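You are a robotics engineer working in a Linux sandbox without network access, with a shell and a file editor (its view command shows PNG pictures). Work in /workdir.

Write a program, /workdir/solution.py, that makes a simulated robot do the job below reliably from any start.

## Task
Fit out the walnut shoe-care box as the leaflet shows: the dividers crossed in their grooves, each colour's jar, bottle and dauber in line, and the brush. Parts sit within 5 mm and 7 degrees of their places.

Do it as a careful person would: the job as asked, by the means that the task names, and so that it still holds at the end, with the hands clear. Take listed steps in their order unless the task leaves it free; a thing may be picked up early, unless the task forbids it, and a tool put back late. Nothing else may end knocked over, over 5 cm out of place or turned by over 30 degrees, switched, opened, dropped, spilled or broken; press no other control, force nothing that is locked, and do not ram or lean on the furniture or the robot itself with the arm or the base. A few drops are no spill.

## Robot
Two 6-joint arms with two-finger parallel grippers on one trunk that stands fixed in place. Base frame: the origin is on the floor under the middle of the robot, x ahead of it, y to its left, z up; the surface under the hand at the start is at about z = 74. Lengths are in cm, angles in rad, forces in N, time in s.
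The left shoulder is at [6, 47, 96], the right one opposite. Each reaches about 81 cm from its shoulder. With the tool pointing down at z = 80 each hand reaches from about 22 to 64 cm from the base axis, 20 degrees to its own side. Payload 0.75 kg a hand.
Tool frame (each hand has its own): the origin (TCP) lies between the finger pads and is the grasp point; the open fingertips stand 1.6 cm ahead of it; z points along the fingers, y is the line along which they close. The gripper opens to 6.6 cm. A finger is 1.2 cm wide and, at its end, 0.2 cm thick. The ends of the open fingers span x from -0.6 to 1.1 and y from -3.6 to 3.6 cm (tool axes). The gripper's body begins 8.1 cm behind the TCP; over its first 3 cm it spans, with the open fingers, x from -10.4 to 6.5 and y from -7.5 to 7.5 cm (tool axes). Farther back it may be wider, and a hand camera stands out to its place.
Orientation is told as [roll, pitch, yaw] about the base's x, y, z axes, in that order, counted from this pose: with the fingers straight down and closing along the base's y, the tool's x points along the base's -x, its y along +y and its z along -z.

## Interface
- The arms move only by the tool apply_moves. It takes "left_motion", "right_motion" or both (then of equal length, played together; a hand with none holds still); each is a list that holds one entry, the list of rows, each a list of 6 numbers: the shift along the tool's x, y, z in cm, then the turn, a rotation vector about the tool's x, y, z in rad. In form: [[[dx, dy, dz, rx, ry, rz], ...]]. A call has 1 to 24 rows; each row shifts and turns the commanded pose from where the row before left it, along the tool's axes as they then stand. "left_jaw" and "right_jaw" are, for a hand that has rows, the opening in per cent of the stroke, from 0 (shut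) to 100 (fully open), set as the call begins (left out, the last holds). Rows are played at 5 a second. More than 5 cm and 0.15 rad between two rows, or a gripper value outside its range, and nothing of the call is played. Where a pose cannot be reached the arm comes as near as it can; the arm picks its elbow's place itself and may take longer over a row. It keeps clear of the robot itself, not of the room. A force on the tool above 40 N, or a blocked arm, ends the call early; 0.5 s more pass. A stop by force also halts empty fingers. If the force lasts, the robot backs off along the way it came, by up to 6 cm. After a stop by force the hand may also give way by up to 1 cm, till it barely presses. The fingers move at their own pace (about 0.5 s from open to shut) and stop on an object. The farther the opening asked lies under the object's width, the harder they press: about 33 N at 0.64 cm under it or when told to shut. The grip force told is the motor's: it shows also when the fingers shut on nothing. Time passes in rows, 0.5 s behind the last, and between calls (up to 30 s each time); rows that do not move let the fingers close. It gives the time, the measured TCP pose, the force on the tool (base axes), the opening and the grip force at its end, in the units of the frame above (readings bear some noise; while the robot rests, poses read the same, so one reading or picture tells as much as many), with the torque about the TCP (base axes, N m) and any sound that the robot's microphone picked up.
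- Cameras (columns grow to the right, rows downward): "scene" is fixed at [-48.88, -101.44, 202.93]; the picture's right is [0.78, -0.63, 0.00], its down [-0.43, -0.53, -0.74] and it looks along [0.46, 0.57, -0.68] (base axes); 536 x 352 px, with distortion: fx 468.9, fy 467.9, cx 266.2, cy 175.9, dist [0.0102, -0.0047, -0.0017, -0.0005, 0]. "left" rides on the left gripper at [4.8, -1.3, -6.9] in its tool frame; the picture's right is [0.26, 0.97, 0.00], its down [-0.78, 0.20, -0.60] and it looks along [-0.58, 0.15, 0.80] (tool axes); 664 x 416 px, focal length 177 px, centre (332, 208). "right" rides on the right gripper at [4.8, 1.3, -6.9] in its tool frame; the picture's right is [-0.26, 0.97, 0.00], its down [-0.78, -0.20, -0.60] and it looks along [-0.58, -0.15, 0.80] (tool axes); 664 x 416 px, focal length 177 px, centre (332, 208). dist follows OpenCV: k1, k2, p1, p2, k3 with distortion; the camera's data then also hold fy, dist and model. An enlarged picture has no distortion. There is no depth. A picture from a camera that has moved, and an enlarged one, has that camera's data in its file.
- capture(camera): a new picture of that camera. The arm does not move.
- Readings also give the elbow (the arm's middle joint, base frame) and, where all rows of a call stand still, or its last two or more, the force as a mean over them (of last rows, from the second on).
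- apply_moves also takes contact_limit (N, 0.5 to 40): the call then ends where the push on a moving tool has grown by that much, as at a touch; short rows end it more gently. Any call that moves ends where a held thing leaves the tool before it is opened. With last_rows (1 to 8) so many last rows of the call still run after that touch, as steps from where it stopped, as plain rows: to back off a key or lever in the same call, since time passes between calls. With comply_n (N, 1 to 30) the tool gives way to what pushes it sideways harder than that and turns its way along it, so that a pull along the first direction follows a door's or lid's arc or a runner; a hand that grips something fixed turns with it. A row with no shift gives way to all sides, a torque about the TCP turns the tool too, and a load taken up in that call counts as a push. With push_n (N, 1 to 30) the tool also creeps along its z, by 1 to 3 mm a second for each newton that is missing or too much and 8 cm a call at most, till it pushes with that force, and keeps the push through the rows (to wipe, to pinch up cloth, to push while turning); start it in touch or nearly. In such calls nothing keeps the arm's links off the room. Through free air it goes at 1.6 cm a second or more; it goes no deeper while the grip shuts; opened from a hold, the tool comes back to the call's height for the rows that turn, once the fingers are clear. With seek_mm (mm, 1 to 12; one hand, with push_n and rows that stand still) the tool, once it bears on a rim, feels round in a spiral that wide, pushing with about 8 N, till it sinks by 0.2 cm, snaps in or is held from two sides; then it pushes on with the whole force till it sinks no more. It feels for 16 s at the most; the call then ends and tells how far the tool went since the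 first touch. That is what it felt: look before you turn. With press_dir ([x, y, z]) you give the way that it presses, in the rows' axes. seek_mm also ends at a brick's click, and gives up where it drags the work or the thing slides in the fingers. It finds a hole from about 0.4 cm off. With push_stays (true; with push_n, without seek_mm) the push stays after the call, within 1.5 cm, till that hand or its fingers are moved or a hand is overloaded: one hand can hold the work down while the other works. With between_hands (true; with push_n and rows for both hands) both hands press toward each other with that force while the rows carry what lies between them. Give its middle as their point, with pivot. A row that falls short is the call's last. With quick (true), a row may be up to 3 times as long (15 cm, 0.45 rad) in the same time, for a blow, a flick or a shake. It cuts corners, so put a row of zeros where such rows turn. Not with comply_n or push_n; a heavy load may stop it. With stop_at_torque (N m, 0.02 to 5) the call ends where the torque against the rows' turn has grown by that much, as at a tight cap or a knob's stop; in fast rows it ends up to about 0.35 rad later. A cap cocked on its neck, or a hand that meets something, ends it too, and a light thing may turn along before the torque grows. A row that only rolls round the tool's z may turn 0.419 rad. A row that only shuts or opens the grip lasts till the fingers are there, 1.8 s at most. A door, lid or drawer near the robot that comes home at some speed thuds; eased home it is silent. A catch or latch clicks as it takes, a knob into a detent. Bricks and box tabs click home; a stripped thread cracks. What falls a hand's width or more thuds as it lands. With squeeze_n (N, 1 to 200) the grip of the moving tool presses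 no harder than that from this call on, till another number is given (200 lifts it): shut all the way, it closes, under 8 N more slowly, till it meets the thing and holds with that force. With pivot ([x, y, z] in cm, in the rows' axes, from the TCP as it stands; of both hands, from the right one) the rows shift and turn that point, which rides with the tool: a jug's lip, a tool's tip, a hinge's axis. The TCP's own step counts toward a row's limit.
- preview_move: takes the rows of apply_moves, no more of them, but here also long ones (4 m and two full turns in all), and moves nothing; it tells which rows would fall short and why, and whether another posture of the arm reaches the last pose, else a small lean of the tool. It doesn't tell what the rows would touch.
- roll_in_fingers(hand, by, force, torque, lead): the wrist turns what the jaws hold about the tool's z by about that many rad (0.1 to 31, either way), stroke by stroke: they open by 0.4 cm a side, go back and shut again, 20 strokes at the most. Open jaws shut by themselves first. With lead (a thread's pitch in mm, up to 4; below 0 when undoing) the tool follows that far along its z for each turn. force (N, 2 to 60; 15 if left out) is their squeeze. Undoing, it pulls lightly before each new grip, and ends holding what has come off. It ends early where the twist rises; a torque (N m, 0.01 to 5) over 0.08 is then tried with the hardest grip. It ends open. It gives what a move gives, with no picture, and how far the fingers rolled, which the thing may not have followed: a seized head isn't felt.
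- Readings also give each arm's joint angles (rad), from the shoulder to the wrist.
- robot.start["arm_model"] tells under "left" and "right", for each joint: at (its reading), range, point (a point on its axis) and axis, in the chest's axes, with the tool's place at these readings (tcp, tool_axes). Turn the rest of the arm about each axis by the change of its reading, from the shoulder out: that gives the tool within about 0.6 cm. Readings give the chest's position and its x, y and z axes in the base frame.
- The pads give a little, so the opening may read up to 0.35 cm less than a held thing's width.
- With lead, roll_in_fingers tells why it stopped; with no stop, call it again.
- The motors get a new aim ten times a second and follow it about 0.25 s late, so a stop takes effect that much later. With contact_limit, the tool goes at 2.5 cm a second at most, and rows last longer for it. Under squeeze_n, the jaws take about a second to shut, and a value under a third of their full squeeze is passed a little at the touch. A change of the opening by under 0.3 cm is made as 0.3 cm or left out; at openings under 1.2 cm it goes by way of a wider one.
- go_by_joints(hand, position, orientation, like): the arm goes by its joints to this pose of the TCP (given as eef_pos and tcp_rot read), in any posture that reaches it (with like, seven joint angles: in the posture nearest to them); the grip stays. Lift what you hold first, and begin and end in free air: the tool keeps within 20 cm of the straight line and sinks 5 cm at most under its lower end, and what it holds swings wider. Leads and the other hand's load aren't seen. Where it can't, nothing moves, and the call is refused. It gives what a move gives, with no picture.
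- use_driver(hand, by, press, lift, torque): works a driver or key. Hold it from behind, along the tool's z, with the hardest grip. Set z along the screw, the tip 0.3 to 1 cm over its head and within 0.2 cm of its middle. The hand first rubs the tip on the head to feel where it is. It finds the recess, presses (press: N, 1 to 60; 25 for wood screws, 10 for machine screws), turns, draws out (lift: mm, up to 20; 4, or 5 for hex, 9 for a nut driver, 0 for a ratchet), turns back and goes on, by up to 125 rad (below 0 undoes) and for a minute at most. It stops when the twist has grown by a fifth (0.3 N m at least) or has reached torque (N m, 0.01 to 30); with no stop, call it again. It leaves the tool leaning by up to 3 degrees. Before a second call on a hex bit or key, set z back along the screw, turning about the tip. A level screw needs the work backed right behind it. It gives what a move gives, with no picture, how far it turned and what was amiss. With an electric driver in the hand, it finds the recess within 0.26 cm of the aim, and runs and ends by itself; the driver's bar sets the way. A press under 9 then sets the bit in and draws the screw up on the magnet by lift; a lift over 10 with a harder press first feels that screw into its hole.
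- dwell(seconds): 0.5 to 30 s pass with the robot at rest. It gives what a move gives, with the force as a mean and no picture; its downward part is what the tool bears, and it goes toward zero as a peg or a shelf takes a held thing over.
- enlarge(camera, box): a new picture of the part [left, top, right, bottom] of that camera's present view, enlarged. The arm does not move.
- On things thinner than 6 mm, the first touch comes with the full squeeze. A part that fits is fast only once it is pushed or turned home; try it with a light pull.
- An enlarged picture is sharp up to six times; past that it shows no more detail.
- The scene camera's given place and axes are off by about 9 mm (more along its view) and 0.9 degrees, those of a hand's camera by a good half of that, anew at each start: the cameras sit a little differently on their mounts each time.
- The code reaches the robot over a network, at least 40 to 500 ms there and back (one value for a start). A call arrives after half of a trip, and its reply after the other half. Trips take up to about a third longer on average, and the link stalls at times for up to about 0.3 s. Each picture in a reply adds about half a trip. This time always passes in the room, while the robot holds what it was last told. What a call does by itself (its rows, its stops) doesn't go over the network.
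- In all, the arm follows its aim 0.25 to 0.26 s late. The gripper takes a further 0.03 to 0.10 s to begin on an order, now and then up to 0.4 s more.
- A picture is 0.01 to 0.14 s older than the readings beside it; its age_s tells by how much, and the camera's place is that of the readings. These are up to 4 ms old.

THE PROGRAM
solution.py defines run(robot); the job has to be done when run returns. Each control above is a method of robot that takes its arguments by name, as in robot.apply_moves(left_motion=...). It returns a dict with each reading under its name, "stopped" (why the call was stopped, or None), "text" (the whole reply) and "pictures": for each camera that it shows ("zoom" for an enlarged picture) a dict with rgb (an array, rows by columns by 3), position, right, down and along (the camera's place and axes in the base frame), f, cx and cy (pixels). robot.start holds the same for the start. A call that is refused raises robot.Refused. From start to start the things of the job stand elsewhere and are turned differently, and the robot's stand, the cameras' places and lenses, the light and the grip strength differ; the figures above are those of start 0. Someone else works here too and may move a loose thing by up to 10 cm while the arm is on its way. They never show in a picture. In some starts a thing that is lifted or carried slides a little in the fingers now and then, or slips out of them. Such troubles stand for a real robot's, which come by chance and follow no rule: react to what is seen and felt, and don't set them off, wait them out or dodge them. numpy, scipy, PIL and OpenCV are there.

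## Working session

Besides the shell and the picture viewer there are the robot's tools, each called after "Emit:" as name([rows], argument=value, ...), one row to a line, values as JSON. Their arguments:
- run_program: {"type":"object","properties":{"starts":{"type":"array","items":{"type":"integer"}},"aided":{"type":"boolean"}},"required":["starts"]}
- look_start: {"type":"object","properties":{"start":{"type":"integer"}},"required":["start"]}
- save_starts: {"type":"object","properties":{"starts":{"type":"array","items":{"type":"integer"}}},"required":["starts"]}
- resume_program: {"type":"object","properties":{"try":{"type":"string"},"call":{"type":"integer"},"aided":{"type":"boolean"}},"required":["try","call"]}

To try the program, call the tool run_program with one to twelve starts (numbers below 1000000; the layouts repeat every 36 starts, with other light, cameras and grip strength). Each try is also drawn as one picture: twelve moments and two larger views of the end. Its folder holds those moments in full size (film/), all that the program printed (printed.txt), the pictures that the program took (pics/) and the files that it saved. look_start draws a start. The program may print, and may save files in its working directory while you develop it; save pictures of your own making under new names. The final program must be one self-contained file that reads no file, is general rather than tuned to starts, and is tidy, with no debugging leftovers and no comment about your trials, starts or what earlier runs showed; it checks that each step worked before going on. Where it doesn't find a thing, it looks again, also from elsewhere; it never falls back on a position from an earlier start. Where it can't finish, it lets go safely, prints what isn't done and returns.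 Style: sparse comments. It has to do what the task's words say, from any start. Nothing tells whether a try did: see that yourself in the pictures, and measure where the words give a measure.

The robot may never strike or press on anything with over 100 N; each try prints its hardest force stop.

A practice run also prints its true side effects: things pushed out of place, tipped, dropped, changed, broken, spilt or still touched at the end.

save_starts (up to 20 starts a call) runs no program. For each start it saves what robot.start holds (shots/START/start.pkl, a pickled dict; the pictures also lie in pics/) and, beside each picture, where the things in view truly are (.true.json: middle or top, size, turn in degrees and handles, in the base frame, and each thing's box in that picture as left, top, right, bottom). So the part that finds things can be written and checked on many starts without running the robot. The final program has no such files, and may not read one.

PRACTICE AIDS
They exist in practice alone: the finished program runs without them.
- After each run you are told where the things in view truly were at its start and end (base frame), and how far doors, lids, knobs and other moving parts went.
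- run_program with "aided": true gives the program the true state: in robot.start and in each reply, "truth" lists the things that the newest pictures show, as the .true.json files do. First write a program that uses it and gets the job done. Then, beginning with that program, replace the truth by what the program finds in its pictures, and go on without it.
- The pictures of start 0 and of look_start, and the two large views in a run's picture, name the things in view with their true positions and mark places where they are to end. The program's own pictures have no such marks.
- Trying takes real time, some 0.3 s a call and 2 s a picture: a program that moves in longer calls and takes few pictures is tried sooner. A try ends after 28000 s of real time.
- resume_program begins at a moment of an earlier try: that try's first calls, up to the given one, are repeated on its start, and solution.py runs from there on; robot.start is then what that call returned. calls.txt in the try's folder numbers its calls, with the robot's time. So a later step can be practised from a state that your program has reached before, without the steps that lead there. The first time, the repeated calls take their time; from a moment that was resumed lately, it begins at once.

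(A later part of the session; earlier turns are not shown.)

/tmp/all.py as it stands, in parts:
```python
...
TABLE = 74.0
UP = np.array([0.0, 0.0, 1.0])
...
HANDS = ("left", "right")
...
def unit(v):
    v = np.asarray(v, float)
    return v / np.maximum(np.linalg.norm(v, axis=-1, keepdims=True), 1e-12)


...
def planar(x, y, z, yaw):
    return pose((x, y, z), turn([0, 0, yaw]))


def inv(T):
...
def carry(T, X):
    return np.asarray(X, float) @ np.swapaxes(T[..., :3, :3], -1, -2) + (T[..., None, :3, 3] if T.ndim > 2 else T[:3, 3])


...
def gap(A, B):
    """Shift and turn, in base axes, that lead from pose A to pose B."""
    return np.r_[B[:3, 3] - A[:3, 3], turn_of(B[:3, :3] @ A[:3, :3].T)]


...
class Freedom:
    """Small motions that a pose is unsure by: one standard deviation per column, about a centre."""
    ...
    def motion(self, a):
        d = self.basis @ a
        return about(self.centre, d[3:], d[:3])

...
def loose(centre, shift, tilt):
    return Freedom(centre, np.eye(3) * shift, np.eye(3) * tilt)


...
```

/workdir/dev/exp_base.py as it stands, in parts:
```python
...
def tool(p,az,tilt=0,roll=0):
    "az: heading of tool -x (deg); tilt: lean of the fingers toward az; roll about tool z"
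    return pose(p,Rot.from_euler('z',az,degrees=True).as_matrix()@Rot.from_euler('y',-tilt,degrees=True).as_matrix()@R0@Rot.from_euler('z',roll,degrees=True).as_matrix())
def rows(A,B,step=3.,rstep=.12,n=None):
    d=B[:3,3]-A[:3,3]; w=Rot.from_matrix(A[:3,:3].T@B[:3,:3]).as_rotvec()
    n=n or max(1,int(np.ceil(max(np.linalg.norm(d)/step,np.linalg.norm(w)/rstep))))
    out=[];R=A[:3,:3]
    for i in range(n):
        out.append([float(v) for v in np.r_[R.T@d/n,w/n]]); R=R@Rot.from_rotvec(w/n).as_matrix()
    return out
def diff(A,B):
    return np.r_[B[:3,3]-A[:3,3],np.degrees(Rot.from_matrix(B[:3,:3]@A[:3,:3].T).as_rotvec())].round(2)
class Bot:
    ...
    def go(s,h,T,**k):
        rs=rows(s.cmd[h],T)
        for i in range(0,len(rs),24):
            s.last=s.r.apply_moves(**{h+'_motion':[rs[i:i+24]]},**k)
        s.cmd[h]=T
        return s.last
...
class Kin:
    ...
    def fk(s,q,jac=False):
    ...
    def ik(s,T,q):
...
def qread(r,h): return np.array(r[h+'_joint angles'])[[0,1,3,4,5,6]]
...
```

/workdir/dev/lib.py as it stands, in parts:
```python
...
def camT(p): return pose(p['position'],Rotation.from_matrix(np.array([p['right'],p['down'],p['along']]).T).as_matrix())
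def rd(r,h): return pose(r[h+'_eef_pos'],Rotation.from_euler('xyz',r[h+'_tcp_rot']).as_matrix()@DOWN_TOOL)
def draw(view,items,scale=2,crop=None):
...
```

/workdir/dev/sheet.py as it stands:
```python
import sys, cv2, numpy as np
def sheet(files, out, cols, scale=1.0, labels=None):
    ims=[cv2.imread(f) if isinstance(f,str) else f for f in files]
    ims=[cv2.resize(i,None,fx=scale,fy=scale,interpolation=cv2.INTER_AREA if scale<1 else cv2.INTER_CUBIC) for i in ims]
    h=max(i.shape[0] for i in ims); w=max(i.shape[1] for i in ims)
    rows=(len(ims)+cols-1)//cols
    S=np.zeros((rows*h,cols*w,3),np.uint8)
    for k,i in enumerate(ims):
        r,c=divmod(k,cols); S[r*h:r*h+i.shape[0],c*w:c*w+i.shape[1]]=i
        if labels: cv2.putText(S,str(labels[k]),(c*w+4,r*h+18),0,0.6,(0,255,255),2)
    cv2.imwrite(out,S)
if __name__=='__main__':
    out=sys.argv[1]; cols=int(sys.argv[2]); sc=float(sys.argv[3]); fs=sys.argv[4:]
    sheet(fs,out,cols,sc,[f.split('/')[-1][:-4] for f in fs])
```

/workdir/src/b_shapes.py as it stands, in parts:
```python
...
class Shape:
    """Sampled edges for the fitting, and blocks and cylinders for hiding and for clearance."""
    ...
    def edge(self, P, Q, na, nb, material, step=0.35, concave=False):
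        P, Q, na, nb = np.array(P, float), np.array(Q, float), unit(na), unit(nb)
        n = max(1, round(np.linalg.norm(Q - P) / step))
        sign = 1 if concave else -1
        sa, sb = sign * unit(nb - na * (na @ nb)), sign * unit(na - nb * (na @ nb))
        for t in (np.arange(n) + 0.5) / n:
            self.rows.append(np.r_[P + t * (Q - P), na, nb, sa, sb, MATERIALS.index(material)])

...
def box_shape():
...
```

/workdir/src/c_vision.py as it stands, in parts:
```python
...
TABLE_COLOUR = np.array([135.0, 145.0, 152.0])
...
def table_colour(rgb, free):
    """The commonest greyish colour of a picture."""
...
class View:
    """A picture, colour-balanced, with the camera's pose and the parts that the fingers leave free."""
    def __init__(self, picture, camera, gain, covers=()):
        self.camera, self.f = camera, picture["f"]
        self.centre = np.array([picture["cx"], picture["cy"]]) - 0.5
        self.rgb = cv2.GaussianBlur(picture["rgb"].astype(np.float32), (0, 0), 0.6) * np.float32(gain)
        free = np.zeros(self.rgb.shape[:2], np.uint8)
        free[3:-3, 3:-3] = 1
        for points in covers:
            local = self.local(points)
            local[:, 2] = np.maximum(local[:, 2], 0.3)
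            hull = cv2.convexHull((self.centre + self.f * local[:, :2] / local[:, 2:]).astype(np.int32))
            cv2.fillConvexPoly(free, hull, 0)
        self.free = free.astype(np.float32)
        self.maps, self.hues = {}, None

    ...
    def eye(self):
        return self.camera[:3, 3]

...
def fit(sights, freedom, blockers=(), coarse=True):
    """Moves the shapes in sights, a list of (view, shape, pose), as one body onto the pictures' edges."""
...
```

View /workdir/view/a.png

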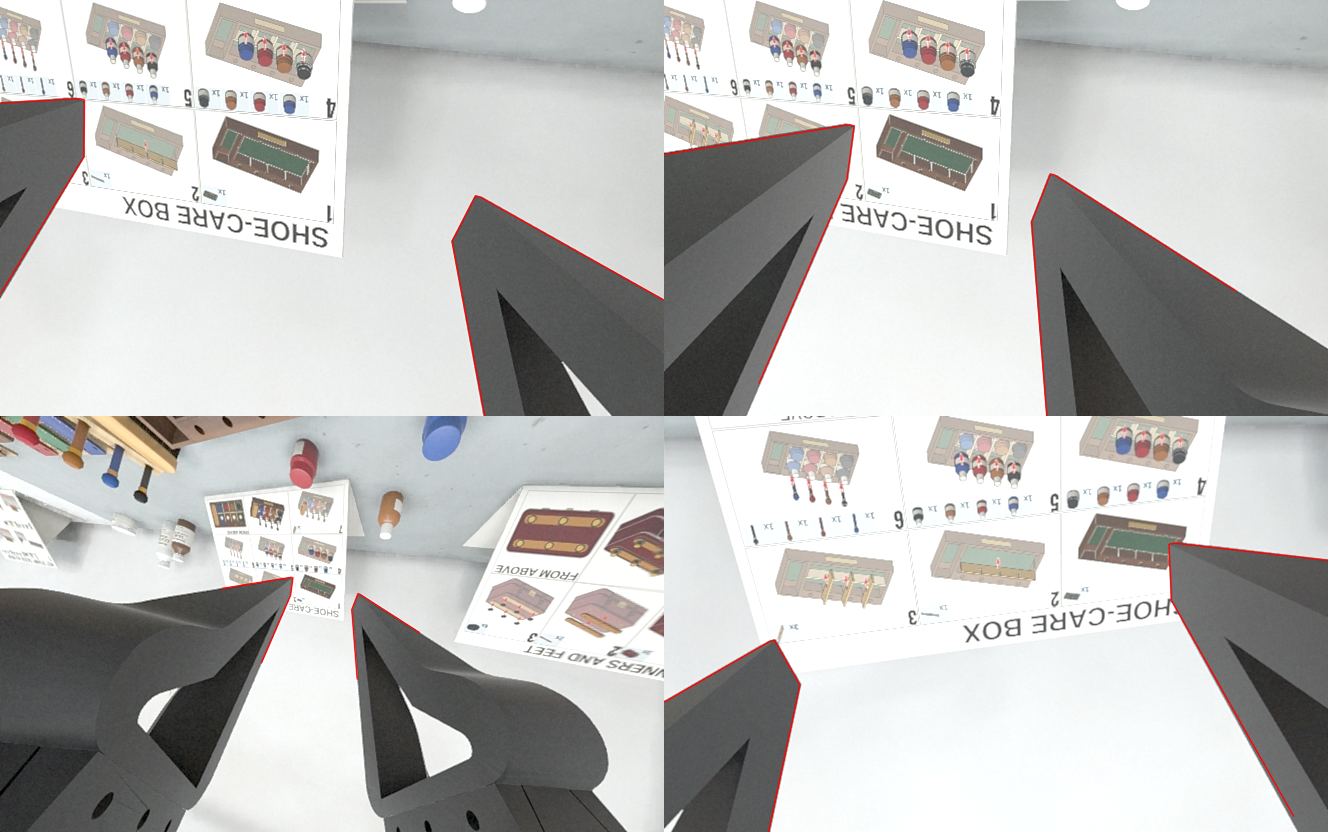

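```bash
cd /workdir && cat >> src/b_shapes.py <<'E'


# The fingers' middle lies beside the TCP by PAD along the tool's x; their ends are TIP ahead of it.
PAD, TIP = 0.25, 1.6


def finger_shape(side, opening):
    s = Shape()
    ring = [[np.array([PAD + x, side * (opening / 2 + y), TIP - d]) for x, y in
             ((0.5 + 0.227 * d, 0.02 + 0.088 * d), (0.5 + 0.227 * d, 0.1 + 0.389 * d),
              (-0.5 - 0.326 * d, 0.1 + 0.389 * d), (-0.5 - 0.326 * d, 0.02 + 0.088 * d))] for d in (0, 3)]
    normals = [unit(side * np.cross(ring[1][i] - ring[0][i], ring[0][(i + 1) % 4] - ring[0][i])) for i in range(4)]
    for i in range(4):
        s.edge(ring[0][i], ring[1][i], normals[i - 1], normals[i], "finger", 0.15)
        s.edge(ring[0][i], ring[0][(i + 1) % 4], normals[i], UP, "finger", 0.06)
    return s


def finger_hull(side, opening):
    points = [(PAD + sx * w, side * (opening / 2 + y), z) for sx in (-1, 1)
              for w, ys, z in ((0.6, (-0.07, 0.2), TIP + 0.08), (2.3, (0.3, 2.75), -3.5), (2.5, (0.3, 3.3), -5.0)) for y in ys]
    return np.array(points + [(1.0, side * (opening / 2 + 9), -6.0), (-3.0, side * (opening / 2 + 0.3), -8.0)])
E
python3 - <<'E'
import re
p='/workdir/src/c_vision.py';s=open(p).read()
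s=s.replace("        free[3:-3, 3:-3] = 1\n","        free[3:-3, 3:-3] = 1\n        free[max(0, int(self.centre[1] + 0.85 * self.f)):] = 0\n")
open(p,'w').write(s)
E
cat > dev/t6.py <<'E'
from lib import *
BOX=box_shape(); out={}
ims=[]
for s in (1,7,22):
    L=pickle.load(open(f'runs/009_start{s}/log.pkl','rb'))
    st=pickle.load(open(f'runs/009_start{s}/start.pkl','rb'))
    b=[t for t in st['truth'] if 'box' in t['name']][0]; B=planar(*b['centre'][:2],TABLE,np.radians(b['yaw']+90))
    for h in HANDS:
        ls=[l for l in L if l['cam']==h and l['tag']=='box']
        M=inv(rd(ls[0]['read'],h))@camT(ls[0]['pic'])
        raw=[View(l['pic'],M,1,[finger_hull(k,6.6) for k in (1,-1)]) for l in ls]
        tc=np.array([table_colour(v.rgb,v.free) for v in raw]); 
        hue=np.median(tc/tc.mean(1,keepdims=True),0)
        print(s,h,'hue',hue,(tc/tc.mean(1,keepdims=True)).std(0),tc.mean(1).min(),tc.mean(1).max())
        gains=[TABLE_COLOUR/(hue*t.mean()) for t in tc]
        t0=time.time()
        vs=[View(l['pic'],M,g) for l,g in zip(ls[:3],gains)]
        fr=Freedom([0,0,0],[M[:3,0]*.4,M[:3,1]*.4,M[:3,2]*.8])
        F=fit([(v,finger_shape(k,6.6),np.eye(4)) for v in vs for k in (1,-1)],fr)
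        M2=inv(F.motion)@M
        print('  mount',M2[:3,3],pickle.load(open('dev/mounts.pkl','rb'))[s,h][:3,3]+[.25,0,0],F.score,time.time()-t0)
        res=[]
        for i,(l,g) in enumerate(zip(ls,gains)):
            T=rd(l['read'],h)
            v=View(l['pic'],T@M2,g,[carry(T,finger_hull(k,6.6)) for k in (1,-1)])
            t0=time.time()
            F=fit([(v,BOX,B)],loose(T[:3,3],.7,.05))
            true=inv(F.motion)@T
            res.append((l['read'],true,F.score,F.count,F.information,T[:3,3]))
            d=gap(T,true)
            if s==7: print('   ',i,round(F.score,2),F.count,d[:3],np.degrees(d[3:]).round(2),round(time.time()-t0,2))
            if s==7 and i in(0,2,5): ims.append(draw(v,[(BOX,F.motion@B)],1))
        print('   scores',np.array([r[2] for r in res]).round(2))
        out[s,h]=(res,M2,st['arm_model'][h],B)
pickle.dump(out,open('dev/boxfits.pkl','wb'))
sheet(ims,'view/a.png',2)
E
python3 dev/t6.py
```

```text
1 left hue [0.961 1.017 1.021] [0.015 0.003 0.012] 104.07171299457112 195.78542546202092
  mount [ 4.5   -0.687 -6.701] [ 4.52  -0.675 -6.589] 0.8492479041077641 0.12502312660217285
   scores [0.54 0.59 0.55 0.55 0.58 0.4  0.37 0.37 0.52 0.54 0.55 0.55 0.58 0.57 0.52 0.53 0.53 0.59 0.58 0.56 0.51 0.57 0.45 0.47 0.43 0.56 0.51 0.5  0.5  0.47 0.48 0.49 0.43 0.57]
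1 right hue [0.957 1.014 1.029] [0.016 0.003 0.013] 128.2484099260556 215.45446771337004
  mount [ 4.636  1.223 -6.259] [ 4.613  1.111 -6.231] 0.837007334450944 0.11259961128234863
   scores [0.37 0.5  0.49 0.5  0.44 0.42 0.47 0.47 0.42 0.51 0.49 0.48 0.43 0.56 0.49 0.49 0.39 0.42 0.44 0.43 0.32 0.46 0.39 0.43 0.47 0.55 0.47 0.48 0.43 0.44 0.44 0.43 0.5  0.41]
7 left hue [1.014 1.004 0.981] [0.007 0.002 0.005] 138.99740370999737 194.52045739990805
  mount [ 4.924 -1.177 -7.474] [ 4.855 -1.161 -7.468] 0.7175788733694581 0.11350321769714355
    0 0.49 669 [ 0.014 -0.164 -0.116] [0.41 0.02 2.23] 0.07
    1 0.53 791 [-0.091 -0.259  0.093] [-0.75 -1.05  1.73] 0.08
    2 0.46 521 [ 0.029 -0.304  0.198] [-0.36  0.86  1.32] 0.07
    3 0.45 605 [-0.146 -0.357  0.083] [-0.19  0.4   1.35] 0.07
    4 0.53 724 [-0.142 -0.35   0.135] [-1.21 -0.21  1.07] 0.07
    5 0.44 811 [ 0.051 -0.013 -0.38 ] [1.63 0.35 2.57] 0.08
    6 0.38 732 [ 0.244 -0.002 -0.133] [ 0.67 -0.09  2.76] 0.08
    7 0.37 794 [ 0.264  0.004 -0.131] [ 0.77 -0.04  2.68] 0.07
    8 0.45 700 [ 0.055 -0.22   0.009] [ 0.34 -1.01  2.35] 0.07
    9 0.46 719 [-0.077 -0.172 -0.029] [0.71 0.15 1.99] 0.07
    10 0.39 743 [ 0.253  0.042 -0.156] [0.52 0.5  2.32] 0.07
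    11 0.4 795 [ 0.226  0.021 -0.192] [0.65 0.48 2.3 ] 0.07
    12 0.47 762 [-0.028  0.074 -0.13 ] [0.63 1.36 1.29] 0.08
    13 0.39 790 [ 0.188 -0.145 -0.141] [ 0.73 -0.76  2.73] 0.07
    14 0.39 775 [ 0.197 -0.028 -0.28 ] [0.98 0.11 2.76] 0.07
    15 0.4 854 [ 0.138 -0.013 -0.242] [ 1.12 -0.07  2.64] 0.08
    16 0.5 618 [-0.436 -0.439  0.06 ] [-1.12  0.68  0.38] 0.08
    17 0.5 664 [-0.014 -0.247 -0.011] [ 0.03 -0.24  1.93] 0.08
    18 0.49 822 [-0.231 -0.294  0.091] [-0.59  0.2   1.08] 0.08
    19 0.46 850 [-0.242 -0.197 -0.004] [-0.9   0.18  0.83] 0.07
    20 0.42 683 [ 0.045 -0.083 -0.268] [1.13 0.34 2.32] 0.07
    21 0.4 689 [ 0.09  -0.12  -0.163] [ 1.03 -0.43  2.66] 0.07
    22 0.41 736 [0.409 0.072 0.253] [0.65 1.34 2.14] 0.07
    23 0.42 710 [0.395 0.058 0.294] [0.46 1.47 1.92] 0.08
    24 0.39 900 [ 0.21   0.024 -0.214] [1.16 0.16 2.46] 0.08
    25 0.46 815 [ 0.106  0.177 -0.286] [0.59 1.62 1.58] 0.08
    26 0.43 517 [ 0.104 -0.34   0.067] [-0.3   0.01  1.73] 0.07
    27 0.47 488 [ 0.065 -0.259  0.036] [-0.22 -0.07  1.76] 0.07
    28 0.47 647 [-0.099 -0.013 -0.391] [1.49 1.49 1.56] 0.07
    29 0.46 789 [ 0.029 -0.022 -0.27 ] [1.34 1.29 1.74] 0.08
    30 0.41 656 [-0.306  0.069 -0.127] [-1.79 -0.02  0.38] 0.07
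    31 0.4 592 [-0.32   0.316 -0.19 ] [-2.31  0.27  0.14] 0.07
    32 0.49 671 [-0.033 -0.221 -0.107] [0.36 0.01 1.88] 0.07
    33 0.48 814 [-0.053 -0.212  0.066] [-0.31 -0.03  1.48] 0.08
   scores [0.49 0.53 0.46 0.45 0.53 0.44 0.38 0.37 0.45 0.46 0.39 0.4  0.47 0.39 0.39 0.4  0.5  0.5  0.49 0.46 0.42 0.4  0.41 0.42 0.39 0.46 0.43 0.47 0.47 0.46 0.41 0.4  0.49 0.48]
7 right hue [1.012 1.012 0.975] [0.011 0.003 0.009] 113.8344272238195 178.25760572528318
  mount [ 4.781  0.536 -6.843] [ 4.787  0.636 -6.84 ] 0.8091560625936671 0.11822748184204102
    0 0.57 716 [ 0.385 -0.59  -0.362] [-1.31  2.22 -0.62] 0.08
    1 0.52 853 [ 0.053 -0.274  0.206] [1.11 0.78 0.29] 0.08
    2 0.56 822 [ 0.239 -0.577 -0.212] [ 0.1   0.77 -0.43] 0.08
    3 0.56 815 [ 0.273 -0.547 -0.158] [-0.1   0.86 -0.53] 0.08
    4 0.46 666 [ 0.421 -0.36   0.254] [ 1.56  0.48 -0.1 ] 0.07
    5 0.5 684 [ 0.196 -0.412 -0.02 ] [0.68 1.31 0.63] 0.07
    6 0.56 687 [ 0.184 -0.409 -0.131] [-0.53  2.26  0.04] 0.08
    7 0.55 724 [ 0.163 -0.403 -0.119] [-0.67  2.03  0.04] 0.08
    8 0.56 852 [ 0.286 -0.623 -0.19 ] [-0.27  0.91 -0.79] 0.08
    9 0.5 816 [ 0.655 -1.007 -0.182] [-0.9   0.27 -1.72] 0.08
    10 0.49 855 [ 0.114 -0.452 -0.138] [-0.07  1.39  0.42] 0.07
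    11 0.5 866 [ 0.079 -0.435 -0.113] [-0.1   1.36  0.33] 0.07
    12 0.58 710 [ 0.256 -0.674 -0.24 ] [-0.9   1.53 -0.85] 0.07
    13 0.48 764 [ 0.148 -0.474  0.04 ] [1.18 1.55 1.06] 0.07
    14 0.57 861 [ 0.376 -0.79  -0.206] [-0.97  1.03 -1.25] 0.08
    15 0.57 785 [ 0.451 -0.809 -0.209] [-0.91  1.05 -1.34] 0.08
    16 0.45 893 [ 0.22  -0.323  0.155] [1.72 1.55 0.98] 0.08
    17 0.53 488 [ 0.425 -0.576 -0.061] [ 0.54  0.94 -0.17] 0.07
    18 0.5 809 [ 0.224 -0.322  0.235] [1.28 0.81 0.41] 0.08
    19 0.49 827 [ 0.164 -0.331  0.176] [1.36 0.73 0.52] 0.08
    20 0.5 863 [ 0.522 -0.727 -0.426] [-1.39  1.67 -0.64] 0.08
    21 0.52 539 [ 0.42  -0.356  0.48 ] [2.35 0.1  0.21] 0.07
    22 0.51 751 [ 0.215 -0.269  0.17 ] [0.28 1.12 0.15] 0.07
    23 0.49 752 [ 0.202 -0.258  0.218] [0.41 1.13 0.28] 0.07
    24 0.53 841 [ 0.019 -0.366  0.077] [0.56 0.93 0.33] 0.08
    25 0.52 609 [ 0.477 -0.317  0.312] [1.82 0.85 0.24] 0.08
    26 0.51 564 [ 0.303 -0.425 -0.228] [-0.99  2.67 -0.22] 0.08
    27 0.49 463 [ 0.293 -0.417 -0.162] [-0.98  2.87 -0.26] 0.07
    28 0.47 636 [ 0.179 -0.554 -0.034] [1.28 1.62 1.09] 0.07
    29 0.57 562 [ 0.335 -0.507 -0.072] [0.1  1.52 0.15] 0.08
    30 0.56 550 [ 0.275 -0.511  0.031] [0.66 1.28 0.52] 0.08
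    31 0.56 528 [ 0.294 -0.534 -0.036] [0.64 1.17 0.44] 0.08
    32 0.4 833 [ 0.098 -0.611 -0.168] [0.14 1.52 0.6 ] 0.08
    33 0.43 844 [ 0.254 -0.337  0.248] [1.57 1.11 0.81] 0.07
   scores [0.57 0.52 0.56 0.56 0.46 0.5  0.56 0.55 0.56 0.5  0.49 0.5  0.58 0.48 0.57 0.57 0.45 0.53 0.5  0.49 0.5  0.52 0.51 0.49 0.53 0.52 0.51 0.49 0.47 0.57 0.56 0.56 0.4  0.43]
22 left hue [1.057 0.994 0.949] [0.013 0.003 0.01 ] 95.02802756952185 150.86414905248898
  mount [ 4.633 -1.407 -6.981] [ 4.609 -1.438 -6.983] 0.7104228679618521 0.11572790145874023
   scores [0.45 0.42 0.4  0.39 0.42 0.44 0.42 0.42 0.43 0.4  0.45 0.44 0.45 0.4  0.44 0.46 0.44 0.54 0.45 0.46 0.42 0.52 0.57 0.59 0.42 0.4  0.44 0.44 0.41 0.42 0.52 0.55 0.52 0.43]
22 right hue [1.044 1.013 0.942] [0.01  0.003 0.007] 103.33781712967344 148.4021599871884
  mount [ 5.126  1.105 -7.149] [ 5.093  1.006 -7.129] 0.8282379668207733 0.10717964172363281
   scores [0.49 0.51 0.58 0.56 0.54 0.45 0.45 0.46 0.45 0.54 0.51 0.51 0.48 0.46 0.47 0.46 0.42 0.52 0.43 0.43 0.5  0.51 0.48 0.49 0.51 0.46 0.43 0.41 0.47 0.52 0.53 0.55 0.55 0.51]
```

View /workdir/view/a.png

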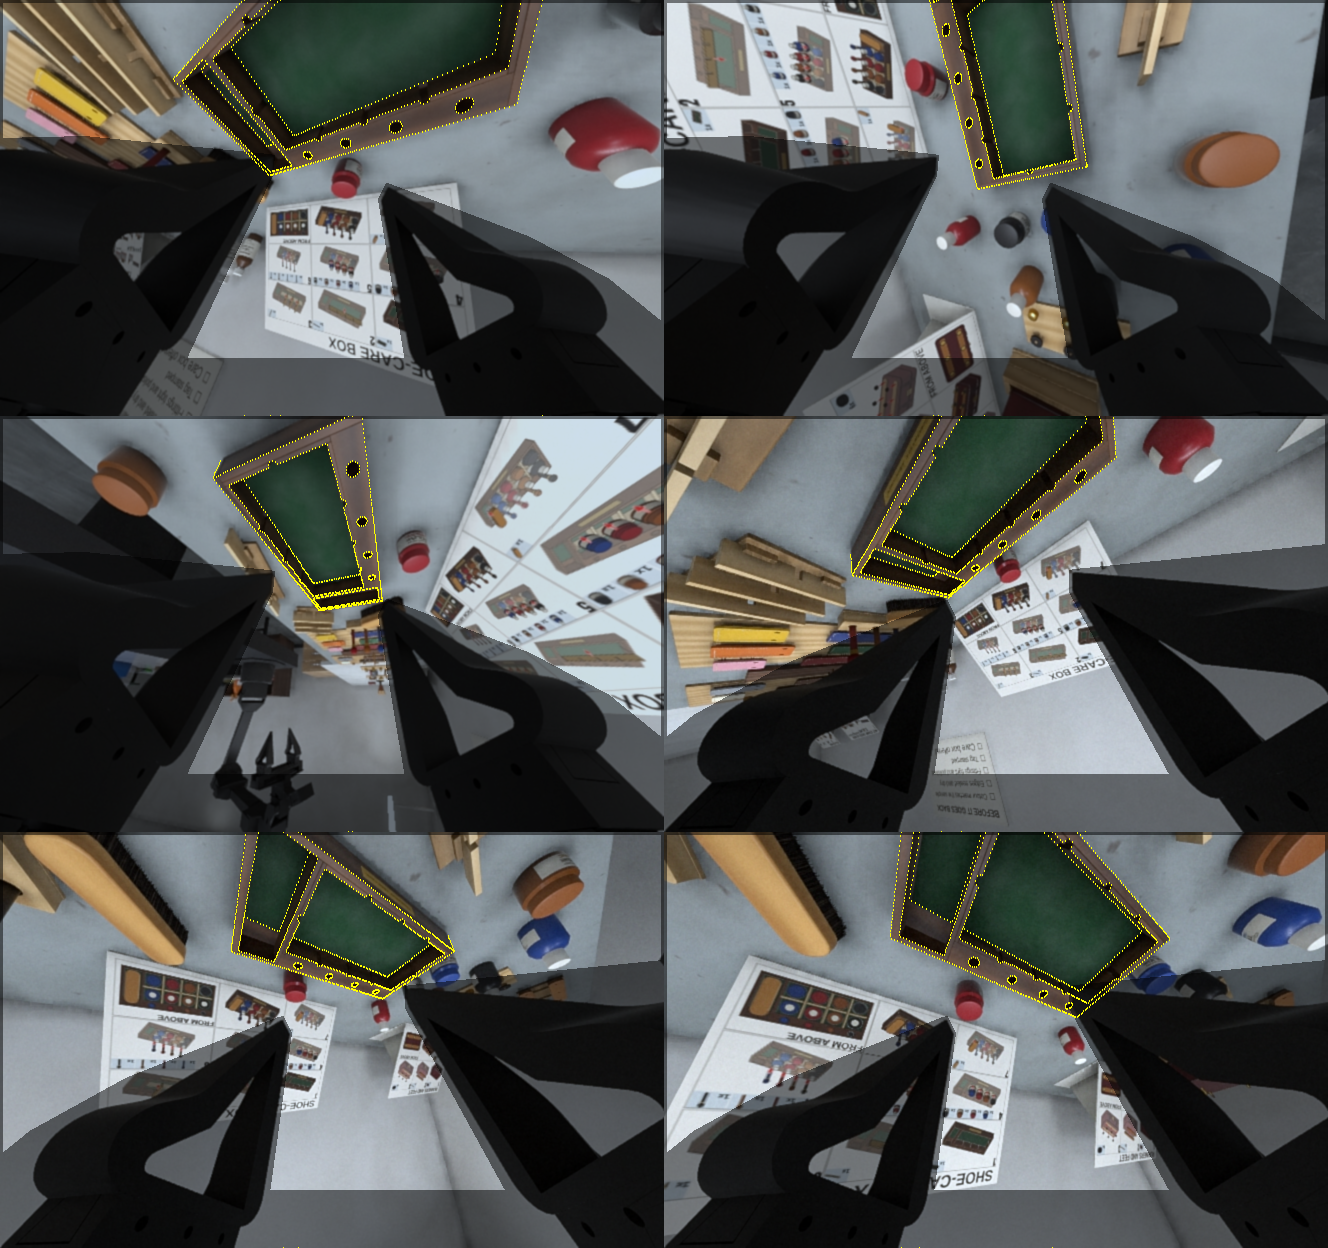

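```bash
cd /workdir && cat > dev/t7.py <<'E'
from lib import *
from exp_base import Kin,qread
from scipy.optimize import least_squares
D=pickle.load(open('dev/boxfits.pkl','rb'))
def gravity(K,q):
    T,J,P=K.fk(q,True); A=J[3:].T
    masses=[(0.8,P[1]+.55*(P[2]-P[1]),1),(0.35,(P[2]+P[3])/2,2),(0.3,(P[3]+P[4])/2,3),(0.1,(P[4]+P[5])/2,4),(0.75,carry(T,[-1,0,-10.5]),5)]
    return np.array([sum(m*9.81*np.cross((c-P[j])/100,[0,0,-1])@A[j] for m,c,k in masses if k>=j) for j in range(6)])
for (s,h),(res,M,model,B) in D.items():
    K=Kin(model); Q=np.array([qread(r[0],h) for r in res]); TT=[r[1] for r in res]
    G=np.array([gravity(K,q) for q in Q]); dirn=np.sign(np.diff(Q,axis=0,prepend=Q[:1]))
    Js=[K.fk(q,True)[1] for q in Q]
    E=np.array([gap(rd(r[0],h),r[1]) for r in res])
    def design(i,terms):
        T=TT[i];J=Js[i];cols=[];sig=[]
        if 'off' in terms: cols+=list(J.T);sig+=[.03]*6
        if 'grav' in terms: cols+=list((J*G[i]).T[1:]);sig+=[.005,.005,.03,.03,.1]
        if 'gsign' in terms: cols+=list((J*np.tanh(G[i]/.02)).T[3:]);sig+=[.01]*3
        if 'dir' in terms: cols+=list((J*dirn[i]).T);sig+=[.01]*6
        if 'mount' in terms:
            for k in range(3): cols.append(np.r_[T[:3,k],0,0,0]);sig.append(.2)
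            for k in range(3): cols.append(np.r_[0,0,0,T[:3,k]]);sig.append(.01)
        if 'box' in terms:
            cols+=[np.eye(6)[0],np.eye(6)[1],np.eye(6)[2],np.r_[np.cross(UP,T[:3,3]-B[:3,3]),UP]];sig+=[.05,.05,.05,.006]
        if 'ecc' in terms: cols+=list((J*np.sin(Q[i])).T)+list((J*np.cos(Q[i])).T);sig+=[.01]*12
        return np.array(cols).T,np.array(sig)
    W=1/np.array([.06,.06,.06,.003,.003,.003])
    for terms in (['off','box'],['off','box','mount'],['off','box','mount','grav'],['off','box','mount','grav','gsign'],['off','box','mount','grav','dir'],['off','box','mount','grav','ecc']):
        A=np.concatenate([design(i,terms)[0]*W[:,None] for i in range(len(Q))]); sig=design(0,terms)[1]
        b=(E*W).ravel(); x=np.linalg.solve(A.T@A+np.diag(sig**-2.),A.T@b); r=(b-A@x).reshape(-1,6)/W
        print(s,h,terms[-1],'rms mm',(r[:,:3].std(0)*10).round(2),'deg',np.degrees(r[:,3:].std(0)).round(2),'|',(x[:6]*1000).round(0), (x[6:11]*1000).round(1) if 'grav' in terms else '', (x[11:17]*1000).round(1) if terms[-1] in('dir','gsign') else '')
print(G.min(0),G.max(0))
E
python3 dev/t7.py
```

```text
1 left box rms mm [0.49 0.45 0.38] deg [0.24 0.24 0.08] | [ 10.   3.  -3. -17. -21.  13.]  
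1 left mount rms mm [0.47 0.41 0.33] deg [0.08 0.16 0.06] | [ 11.   4.  -2. -18. -20.   9.]  
1 left grav rms mm [0.46 0.4  0.33] deg [0.08 0.15 0.06] | [ 11.   5.  -0. -18. -20.   9.] [ 0.  -0.5 -4.  -3.9 13.2] 
1 left gsign rms mm [0.46 0.4  0.33] deg [0.08 0.15 0.07] | [ 11.   4.  -0. -18. -20.   9.] [ 0.  -0.5 -2.7 -4.  -7.7] [  -0.4   -0.     0.8   39.3    3.5 -113.5]
1 left dir rms mm [0.46 0.39 0.33] deg [0.08 0.15 0.06] | [ 11.   4.  -0. -18. -20.   9.] [ 0.  -0.5 -3.3 -3.9 11.5] [ 0.2  0.1 -0.1  0.3 -0.2  0.1]
1 left ecc rms mm [0.43 0.37 0.3 ] deg [0.07 0.15 0.07] | [ 19.  -2.   5. -20. -14.   9.] [ 0.3 -2.4 -6.7 -4.8 31.4] 
1 right box rms mm [0.79 1.68 0.49] deg [0.19 0.15 0.1 ] | [ 17.   6.  -9. -38.  -1. -48.]  
1 right mount rms mm [0.73 1.52 0.45] deg [0.14 0.14 0.08] | [ 16.   5. -10. -38.  -1. -48.]  
1 right grav rms mm [0.74 1.5  0.39] deg [0.15 0.15 0.07] | [ 16.   9. -12. -38.  -1. -46.] [ -0.5   0.6   3.8   1.8 -24. ] 
1 right gsign rms mm [0.73 1.46 0.39] deg [0.15 0.16 0.07] | [ 16.   9. -14. -38.  -1. -45.] [ -0.5   1.    4.9  11.9 -11. ] [ -0.4  -2.3  -0.4 -22.1  68.5  -4. ]
1 right dir rms mm [0.74 1.5  0.39] deg [0.14 0.14 0.08] | [ 16.  11. -13. -38.  -1. -46.] [ -0.6   0.7   2.6   2.2 -27.7] [-0.3  0.1 -0.  -0.6  0.3 -0.1]
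1 right ecc rms mm [0.71 1.43 0.39] deg [0.14 0.13 0.09] | [ 22.   1. -11. -38.   7. -45.] [  0.3  -0.4   5.    2.6 -71.6] 
7 left box rms mm [1.1  1.44 1.22] deg [0.28 0.42 0.11] | [  9.   1.   6. -27. -11.  64.]  
7 left mount rms mm [1.07 0.95 1.04] deg [0.24 0.41 0.12] | [  9.   5.   1. -26. -10.  64.]  
7 left grav rms mm [1.06 0.9  1.02] deg [0.25 0.39 0.12] | [  9.   4.  22. -27. -10.  63.] [  0.3  -6.1 -12.7   1.5   9.2] 
7 left gsign rms mm [1.07 0.9  1.02] deg [0.25 0.39 0.12] | [  9.   4.  22. -27. -10.  63.] [  0.3  -6.1 -10.9   1.2  25. ] [  -0.4   -0.6   -0.7  115.   -72.7 -341.4]
7 left dir rms mm [1.08 0.87 0.97] deg [0.26 0.38 0.13] | [  9.   5.  22. -27. -10.  63.] [  0.2  -6.  -14.6  -2.   12.1] [-0.  -0.  -0.8 -0.5 -1.2  0.6]
7 left ecc rms mm [0.95 0.89 0.95] deg [0.24 0.38 0.13] | [ 11.  -8.   8. -28. -23.  60.] [ 2.8 -0.2  2.5 -2.5 30.5] 
7 right box rms mm [0.67 0.76 0.46] deg [0.32 0.25 0.12] | [-19.  -0.  -0.  35.  14. -35.]  
7 right mount rms mm [0.47 0.4  0.37] deg [0.12 0.13 0.07] | [-18.   0.   1.  35.  16. -25.]  
7 right grav rms mm [0.47 0.38 0.37] deg [0.12 0.12 0.07] | [-18.   2.   5.  36.  16. -24.] [-0.1 -1.7 -4.9 -0.7 12.2] 
7 right gsign rms mm [0.47 0.38 0.37] deg [0.12 0.12 0.07] | [-18.   2.   5.  36.  16. -24.] [-0.1 -1.7 -5.5 -0.7 -0.9] [  0.2   0.1   0.5  94.7  39.7 -76.6]
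7 right dir rms mm [0.47 0.38 0.37] deg [0.12 0.12 0.07] | [-18.   3.   4.  36.  16. -24.] [-0.1 -1.5 -4.9 -1.2 13. ] [-0.1  0.   0.  -0.  -0.2 -0.2]
7 right ecc rms mm [0.45 0.38 0.4 ] deg [0.12 0.12 0.08] | [-16.  -5.   1.  35.  14. -24.] [ 0.4 -0.6 -3.6 -1.1  9.4] 
22 left box rms mm [0.81 0.74 0.83] deg [0.21 0.14 0.14] | [-10.  -2.   1.  53. -36.   8.]  
22 left mount rms mm [0.65 0.61 0.79] deg [0.16 0.14 0.11] | [ -9.  -1.  -2.  52. -33.  -4.]  
22 left grav rms mm [0.69 0.56 0.68] deg [0.14 0.14 0.09] | [-10.  -8.  10.  53. -30.   2.] [ 0.8 -3.4 -5.9 -9.5 -0.9] 
22 left gsign rms mm [0.68 0.56 0.68] deg [0.15 0.14 0.09] | [-10.  -8.  10.  53. -34.   3.] [  0.8  -3.4  -5.  -10.  -17.2] [  -0.3    3.7    0.7   81.4    4.  -367.5]
22 left dir rms mm [0.67 0.54 0.65] deg [0.14 0.14 0.1 ] | [-10. -11.  13.  54. -30.   5.] [ 1.1 -4.  -5.2 -8.  -2. ] [ 0.3 -0.6 -0.4  0.8  0.7  0.6]
22 left ecc rms mm [0.56 0.44 0.62] deg [0.16 0.17 0.09] | [-21. -12.  26.  55. -28.   5.] [ -0.5  -4.4  -2.5 -10.1 -21. ] 
22 right box rms mm [0.52 0.47 0.32] deg [0.12 0.12 0.06] | [ -5.   4.  -4.   0.  19. -12.]  
22 right mount rms mm [0.35 0.28 0.28] deg [0.08 0.11 0.07] | [-4.  5. -4.  0. 19. -8.]  
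22 right grav rms mm [0.37 0.31 0.27] deg [0.07 0.12 0.06] | [-4.  8. -2. -0. 20. -7.] [-0.3 -1.  -4.6 -0.6  5.1] 
22 right gsign rms mm [0.36 0.3  0.27] deg [0.07 0.12 0.06] | [-4.  8. -2. -0. 20. -7.] [ -0.3  -1.   -5.1   0.8 -20.9] [ 0.1 -0.5  1.  62.1 -2.5  6.6]
22 right dir rms mm [0.36 0.3  0.27] deg [0.07 0.12 0.06] | [-4.  8. -3. -0. 20. -7.] [-0.3 -1.  -4.6 -0.7  9.6] [-0.1  0.1  0.1  0.1 -0.4 -0.2]
22 right ecc rms mm [0.34 0.25 0.26] deg [0.08 0.12 0.07] | [ -7.  15. -15.  -1.  20.  -5.] [-0.5  1.  -5.2 -1.6 54.2] 
[ 0.     4.574  2.954 -0.451 -0.277 -0.038] [0.    8.781 3.796 0.557 0.422 0.037]
```

```bash
cd /workdir && cat dev/exp_base.py - > solution.py <<'E'
def run(robot):
    b=Bot(robot); h='left'; K=Kin(robot.start['arm_model'][h]); rec=[]
    b.go('right',tool([26,-36,108],20,0))
    T=tool([48,0,88],-48,20); b.go(h,T)
    q0,e=K.ik(T,qread(b.last,h)); print(q0,e)
    def play(qs,tag):
        rs=[]
        for q in qs:
            T=K.fk(q); rs+=rows(b.cmd[h],T,n=1); b.cmd[h]=T
        b.last=robot.apply_moves(**{h+'_motion':[rs]}); note(tag,qs[-1])
    def note(tag,q): rec.append((tag,b.last['time'],np.array(q)-q0,qread(b.last,h)-q0,b.last[h+'_eef_pos'],b.last[h+'_ft_force']))
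    def wait(t,q,tag='wait'): b.last=robot.dwell(seconds=t); note(tag,q)
    play([q0],'start')
    for t in (.5,.5,1,2,4,8,16): wait(t,q0)
    S=np.array([1,3,1.5,1.5,1.5,1.5])*1e-3
    for k in list(range(1,21))+list(range(19,-21,-1))+list(range(-19,1)): play([q0+S*k],'stair')
    for sg in (1,-1):
        play([q0+sg*S*k for k in (10,20,30,30,30,20,10,0)],'big')
        for t in (.5,.5,1,2,4,8): wait(t,q0)
    W=np.array([3,22,8,5,5,5])*1e-3
    for rep in (1,2):
      for sg in (1,-1,1,-1):
        play([q0+sg*S*k for k in (10,20,30,30,30,20,10,0)],'big')
        n=22//rep
        play([q0+W*2*(1-.75*i/n)*(-1)**i for i in range(n) for _ in range(rep)]+[q0],'dither%d'%rep)
        wait(2,q0)
    pickle.dump(rec,open('rec.pkl','wb'))
E
```

```text
(no output)
```

Emit:
run_program(starts=[1,7])

```text
start 1: the program crashed; ended at 154 s after 106 calls; force stops 0; side effects: none; picture: runs/010_start1/film.png
truly, at the start (base frame, cm): walnut shoe-care box middle [42.5, -3.6, 76.2], turned -82.0 degrees; long divider middle [26.3, -1.4, 76.5], turned -86.0 degrees; short divider middle [31.1, -25.8, 76.5], turned 11.0 degrees; short divider middle [31.9, -29.9, 76.5], turned 11.0 degrees; short divider middle [32.7, -34.0, 76.5], turned 11.0 degrees; black polish jar middle [42.1, 17.6, 76.6], turned -109.0 degrees; black tint bottle middle [31.1, 25.7, 78.2], turned 136.0 degrees; black dauber middle [56.8, -31.3, 79.8], turned -72.0 degrees; brown polish jar middle [26.9, 15.7, 76.6], turned 118.0 degrees; brown tint bottle middle [66.6, 21.1, 78.2], turned 167.0 degrees; brown dauber middle [48.8, -33.9, 79.8], turned -72.0 degrees; red polish jar middle [56.8, 5.2, 76.6], turned -18.0 degrees; red tint bottle middle [25.2, 33.7,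 78.2], turned 83.0 degrees; red dauber middle [44.8, -35.2, 79.8], turned -72.0 degrees; blue polish jar middle [51.7, 25.7, 76.6], turned -166.0 degrees; blue tint bottle middle [40.8, 28.8, 78.2], turned 119.0 degrees
truly, at the end (base frame, cm): walnut shoe-care box middle [42.5, -3.6, 76.2], turned -82.0 degrees; long divider middle [26.3, -1.4, 76.5], turned -86.0 degrees; short divider middle [31.1, -25.8, 76.5], turned 11.0 degrees; short divider middle [31.9, -29.9, 76.5], turned 11.0 degrees; short divider middle [32.7, -34.0, 76.5], turned 11.0 degrees; black polish jar middle [42.1, 17.6, 76.6], turned -109.0 degrees; black tint bottle middle [31.1, 25.7, 78.2], turned 136.0 degrees; black dauber middle [56.8, -31.3, 79.8], turned -72.0 degrees; brown polish jar middle [26.9, 15.7, 76.6], turned 118.0 degrees; brown tint bottle middle [66.6, 21.1, 78.2], turned 167.0 degrees; brown dauber middle [48.8, -33.9, 79.8], turned -72.0 degrees; red polish jar middle [56.8, 5.2, 76.6], turned -18.0 degrees; red tint bottle middle [25.2, 33.7, 78.2], turned 83.0 degrees; red dauber middle [44.8, -35.2, 79.8], turned -72.0 degrees; blue polish jar middle [51.7, 25.7, 76.6], turned -166.0 degrees; blue tint bottle middle [40.8, 28.8, 78.2], turned 119.0 degrees
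[ 0.84197655  0.85431739  0.86486773 -0.00169637  1.07398561  0.0039231 ] 8.695457722751598e-07
Traceback (most recent call last):
  File "solution.py", line 93, in run
    play([q0+W*2*(1-.75*i/n)*(-1)**i for i in range(n) for _ in range(rep)]+[q0],'dither%d'%rep)
    ~~~~^^^^^^^^^^^^^^^^^^^^^^^^^^^^^^^^^^^^^^^^^^^^^^^^^^^^^^^^^^^^^^^^^^^^^^^^^^^^^^^^^^^^^^^^
  File "solution.py", line 78, in play
    b.last=robot.apply_moves(**{h+'_motion':[rs]}); note(tag,qs[-1])
           ~~~~~~~~~~~~~~~~~^^^^^^^^^^^^^^^^^^^^^^
Refused: row 2 steps farther than a row can; nothing moved

start 7: the program crashed; ended at 158 s after 106 calls; force stops 0; side effects: none; picture: runs/010_start7/film.png
truly, at the start (base frame, cm): walnut shoe-care box middle [49.5, -2.4, 76.2], turned -87.0 degrees; long divider middle [33.4, -6.3, 76.5], turned -102.0 degrees; short divider middle [38.9, -23.7, 76.5], turned -21.0 degrees; short divider middle [37.4, -27.7, 76.5], turned -21.0 degrees; short divider middle [35.9, -31.6, 76.5], turned -21.0 degrees; black polish jar middle [52.4, 20.3, 76.6], turned -84.0 degrees; black tint bottle middle [41.1, 30.1, 78.2], turned 111.0 degrees; black dauber middle [61.1, -35.0, 79.8], turned -88.0 degrees; brown polish jar middle [30.8, 13.5, 76.6], turned -79.0 degrees; brown tint bottle middle [51.5, 30.2, 78.2], turned 159.0 degrees; brown dauber middle [52.7, -35.3, 79.8], turned -88.0 degrees; red polish jar middle [62.9, -5.3, 76.6], turned 168.0 degrees; red tint bottle middle [62.6, 20.5, 78.2], turned 61.0 degrees; red dauber middle [48.5, -35.5, 79.8], turned -88.0 degrees; blue polish jar middle [44.8, 18.3, 76.6], turned -48.0 degrees; blue tint bottle middle [32.1, 25.1, 78.2], turned 96.0 degrees
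truly, at the end (base frame, cm): walnut shoe-care box middle [49.5, -2.4, 76.2], turned -87.0 degrees; long divider middle [33.4, -6.3, 76.5], turned -102.0 degrees; short divider middle [38.9, -23.7, 76.5], turned -21.0 degrees; short divider middle [37.4, -27.7, 76.5], turned -21.0 degrees; short divider middle [35.9, -31.6, 76.5], turned -21.0 degrees; black polish jar middle [52.4, 20.3, 76.6], turned -84.0 degrees; black tint bottle middle [41.1, 30.1, 78.2], turned 111.0 degrees; black dauber middle [61.1, -35.0, 79.8], turned -88.0 degrees; brown polish jar middle [30.8, 13.5, 76.6], turned -79.0 degrees; brown tint bottle middle [51.5, 30.2, 78.2], turned 159.0 degrees; brown dauber middle [52.7, -35.3, 79.8], turned -88.0 degrees; red polish jar middle [62.9, -5.3, 76.6], turned 168.0 degrees; red tint bottle middle [62.6, 20.5, 78.2], turned 61.0 degrees; red dauber middle [48.5, -35.5, 79.8], turned -88.0 degrees; blue polish jar middle [44.8, 18.3, 76.6], turned -48.0 degrees; blue tint bottle middle [32.1, 25.1, 78.2], turned 96.0 degrees
[ 0.8420338   0.85496449  0.86344677 -0.00155484  1.07481249  0.0039955 ] 7.847649747816376e-07
Traceback (most recent call last):
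  File "solution.py", line 93, in run
    play([q0+W*2*(1-.75*i/n)*(-1)**i for i in range(n) for _ in range(rep)]+[q0],'dither%d'%rep)
    ~~~~^^^^^^^^^^^^^^^^^^^^^^^^^^^^^^^^^^^^^^^^^^^^^^^^^^^^^^^^^^^^^^^^^^^^^^^^^^^^^^^^^^^^^^^^
  File "solution.py", line 78, in play
    b.last=robot.apply_moves(**{h+'_motion':[rs]}); note(tag,qs[-1])
           ~~~~~~~~~~~~~~~~~^^^^^^^^^^^^^^^^^^^^^^
Refused: row 2 steps farther than a row can; nothing moved
```

```bash
cd /workdir && sed -i 's/W=np.array(\[3,22,8,5,5,5\])/W=np.array([3,17,-8,5,5,5])/' solution.py
```

```text
(no output)
```

Emit:
run_program(starts=[7])

```text
start 7: the program ran to its end; ended at 238 s after 128 calls; force stops 0; side effects: none; picture: runs/011_start7/film.png
truly, at the start (base frame, cm): walnut shoe-care box middle [49.5, -2.4, 76.2], turned -87.0 degrees; long divider middle [33.4, -6.3, 76.5], turned -102.0 degrees; short divider middle [38.9, -23.7, 76.5], turned -21.0 degrees; short divider middle [37.4, -27.7, 76.5], turned -21.0 degrees; short divider middle [35.9, -31.6, 76.5], turned -21.0 degrees; black polish jar middle [52.4, 20.3, 76.6], turned -84.0 degrees; black tint bottle middle [41.1, 30.1, 78.2], turned 111.0 degrees; black dauber middle [61.1, -35.0, 79.8], turned -88.0 degrees; brown polish jar middle [30.8, 13.5, 76.6], turned -79.0 degrees; brown tint bottle middle [51.5, 30.2, 78.2], turned 159.0 degrees; brown dauber middle [52.7, -35.3, 79.8], turned -88.0 degrees; red polish jar middle [62.9, -5.3, 76.6], turned 168.0 degrees; red tint bottle middle [62.6, 20.5, 78.2], turned 61.0 degrees; red dauber middle [48.5, -35.5, 79.8], turned -88.0 degrees; blue polish jar middle [44.8, 18.3, 76.6], turned -48.0 degrees; blue tint bottle middle [32.1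, 25.1, 78.2], turned 96.0 degrees
truly, at the end (base frame, cm): walnut shoe-care box middle [49.5, -2.4, 76.2], turned -87.0 degrees; long divider middle [33.4, -6.3, 76.5], turned -102.0 degrees; short divider middle [38.9, -23.7, 76.5], turned -21.0 degrees; short divider middle [37.4, -27.7, 76.5], turned -21.0 degrees; short divider middle [35.9, -31.6, 76.5], turned -21.0 degrees; black polish jar middle [52.4, 20.3, 76.6], turned -84.0 degrees; black tint bottle middle [41.1, 30.1, 78.2], turned 111.0 degrees; black dauber middle [61.1, -35.0, 79.8], turned -88.0 degrees; brown polish jar middle [30.8, 13.5, 76.6], turned -79.0 degrees; brown tint bottle middle [51.5, 30.2, 78.2], turned 159.0 degrees; brown dauber middle [52.7, -35.3, 79.8], turned -88.0 degrees; red polish jar middle [62.9, -5.3, 76.6], turned 168.0 degrees; red tint bottle middle [62.6, 20.5, 78.2], turned 61.0 degrees; red dauber middle [48.5, -35.5, 79.8], turned -88.0 degrees; blue polish jar middle [44.8, 18.3, 76.6], turned -48.0 degrees; blue tint bottle middle [32.1, 25.1, 78.2], turned 96.0 degrees
[ 0.8420338   0.85496449  0.86344677 -0.00155484  1.07481249  0.0039955 ] 7.847649747816376e-07
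```

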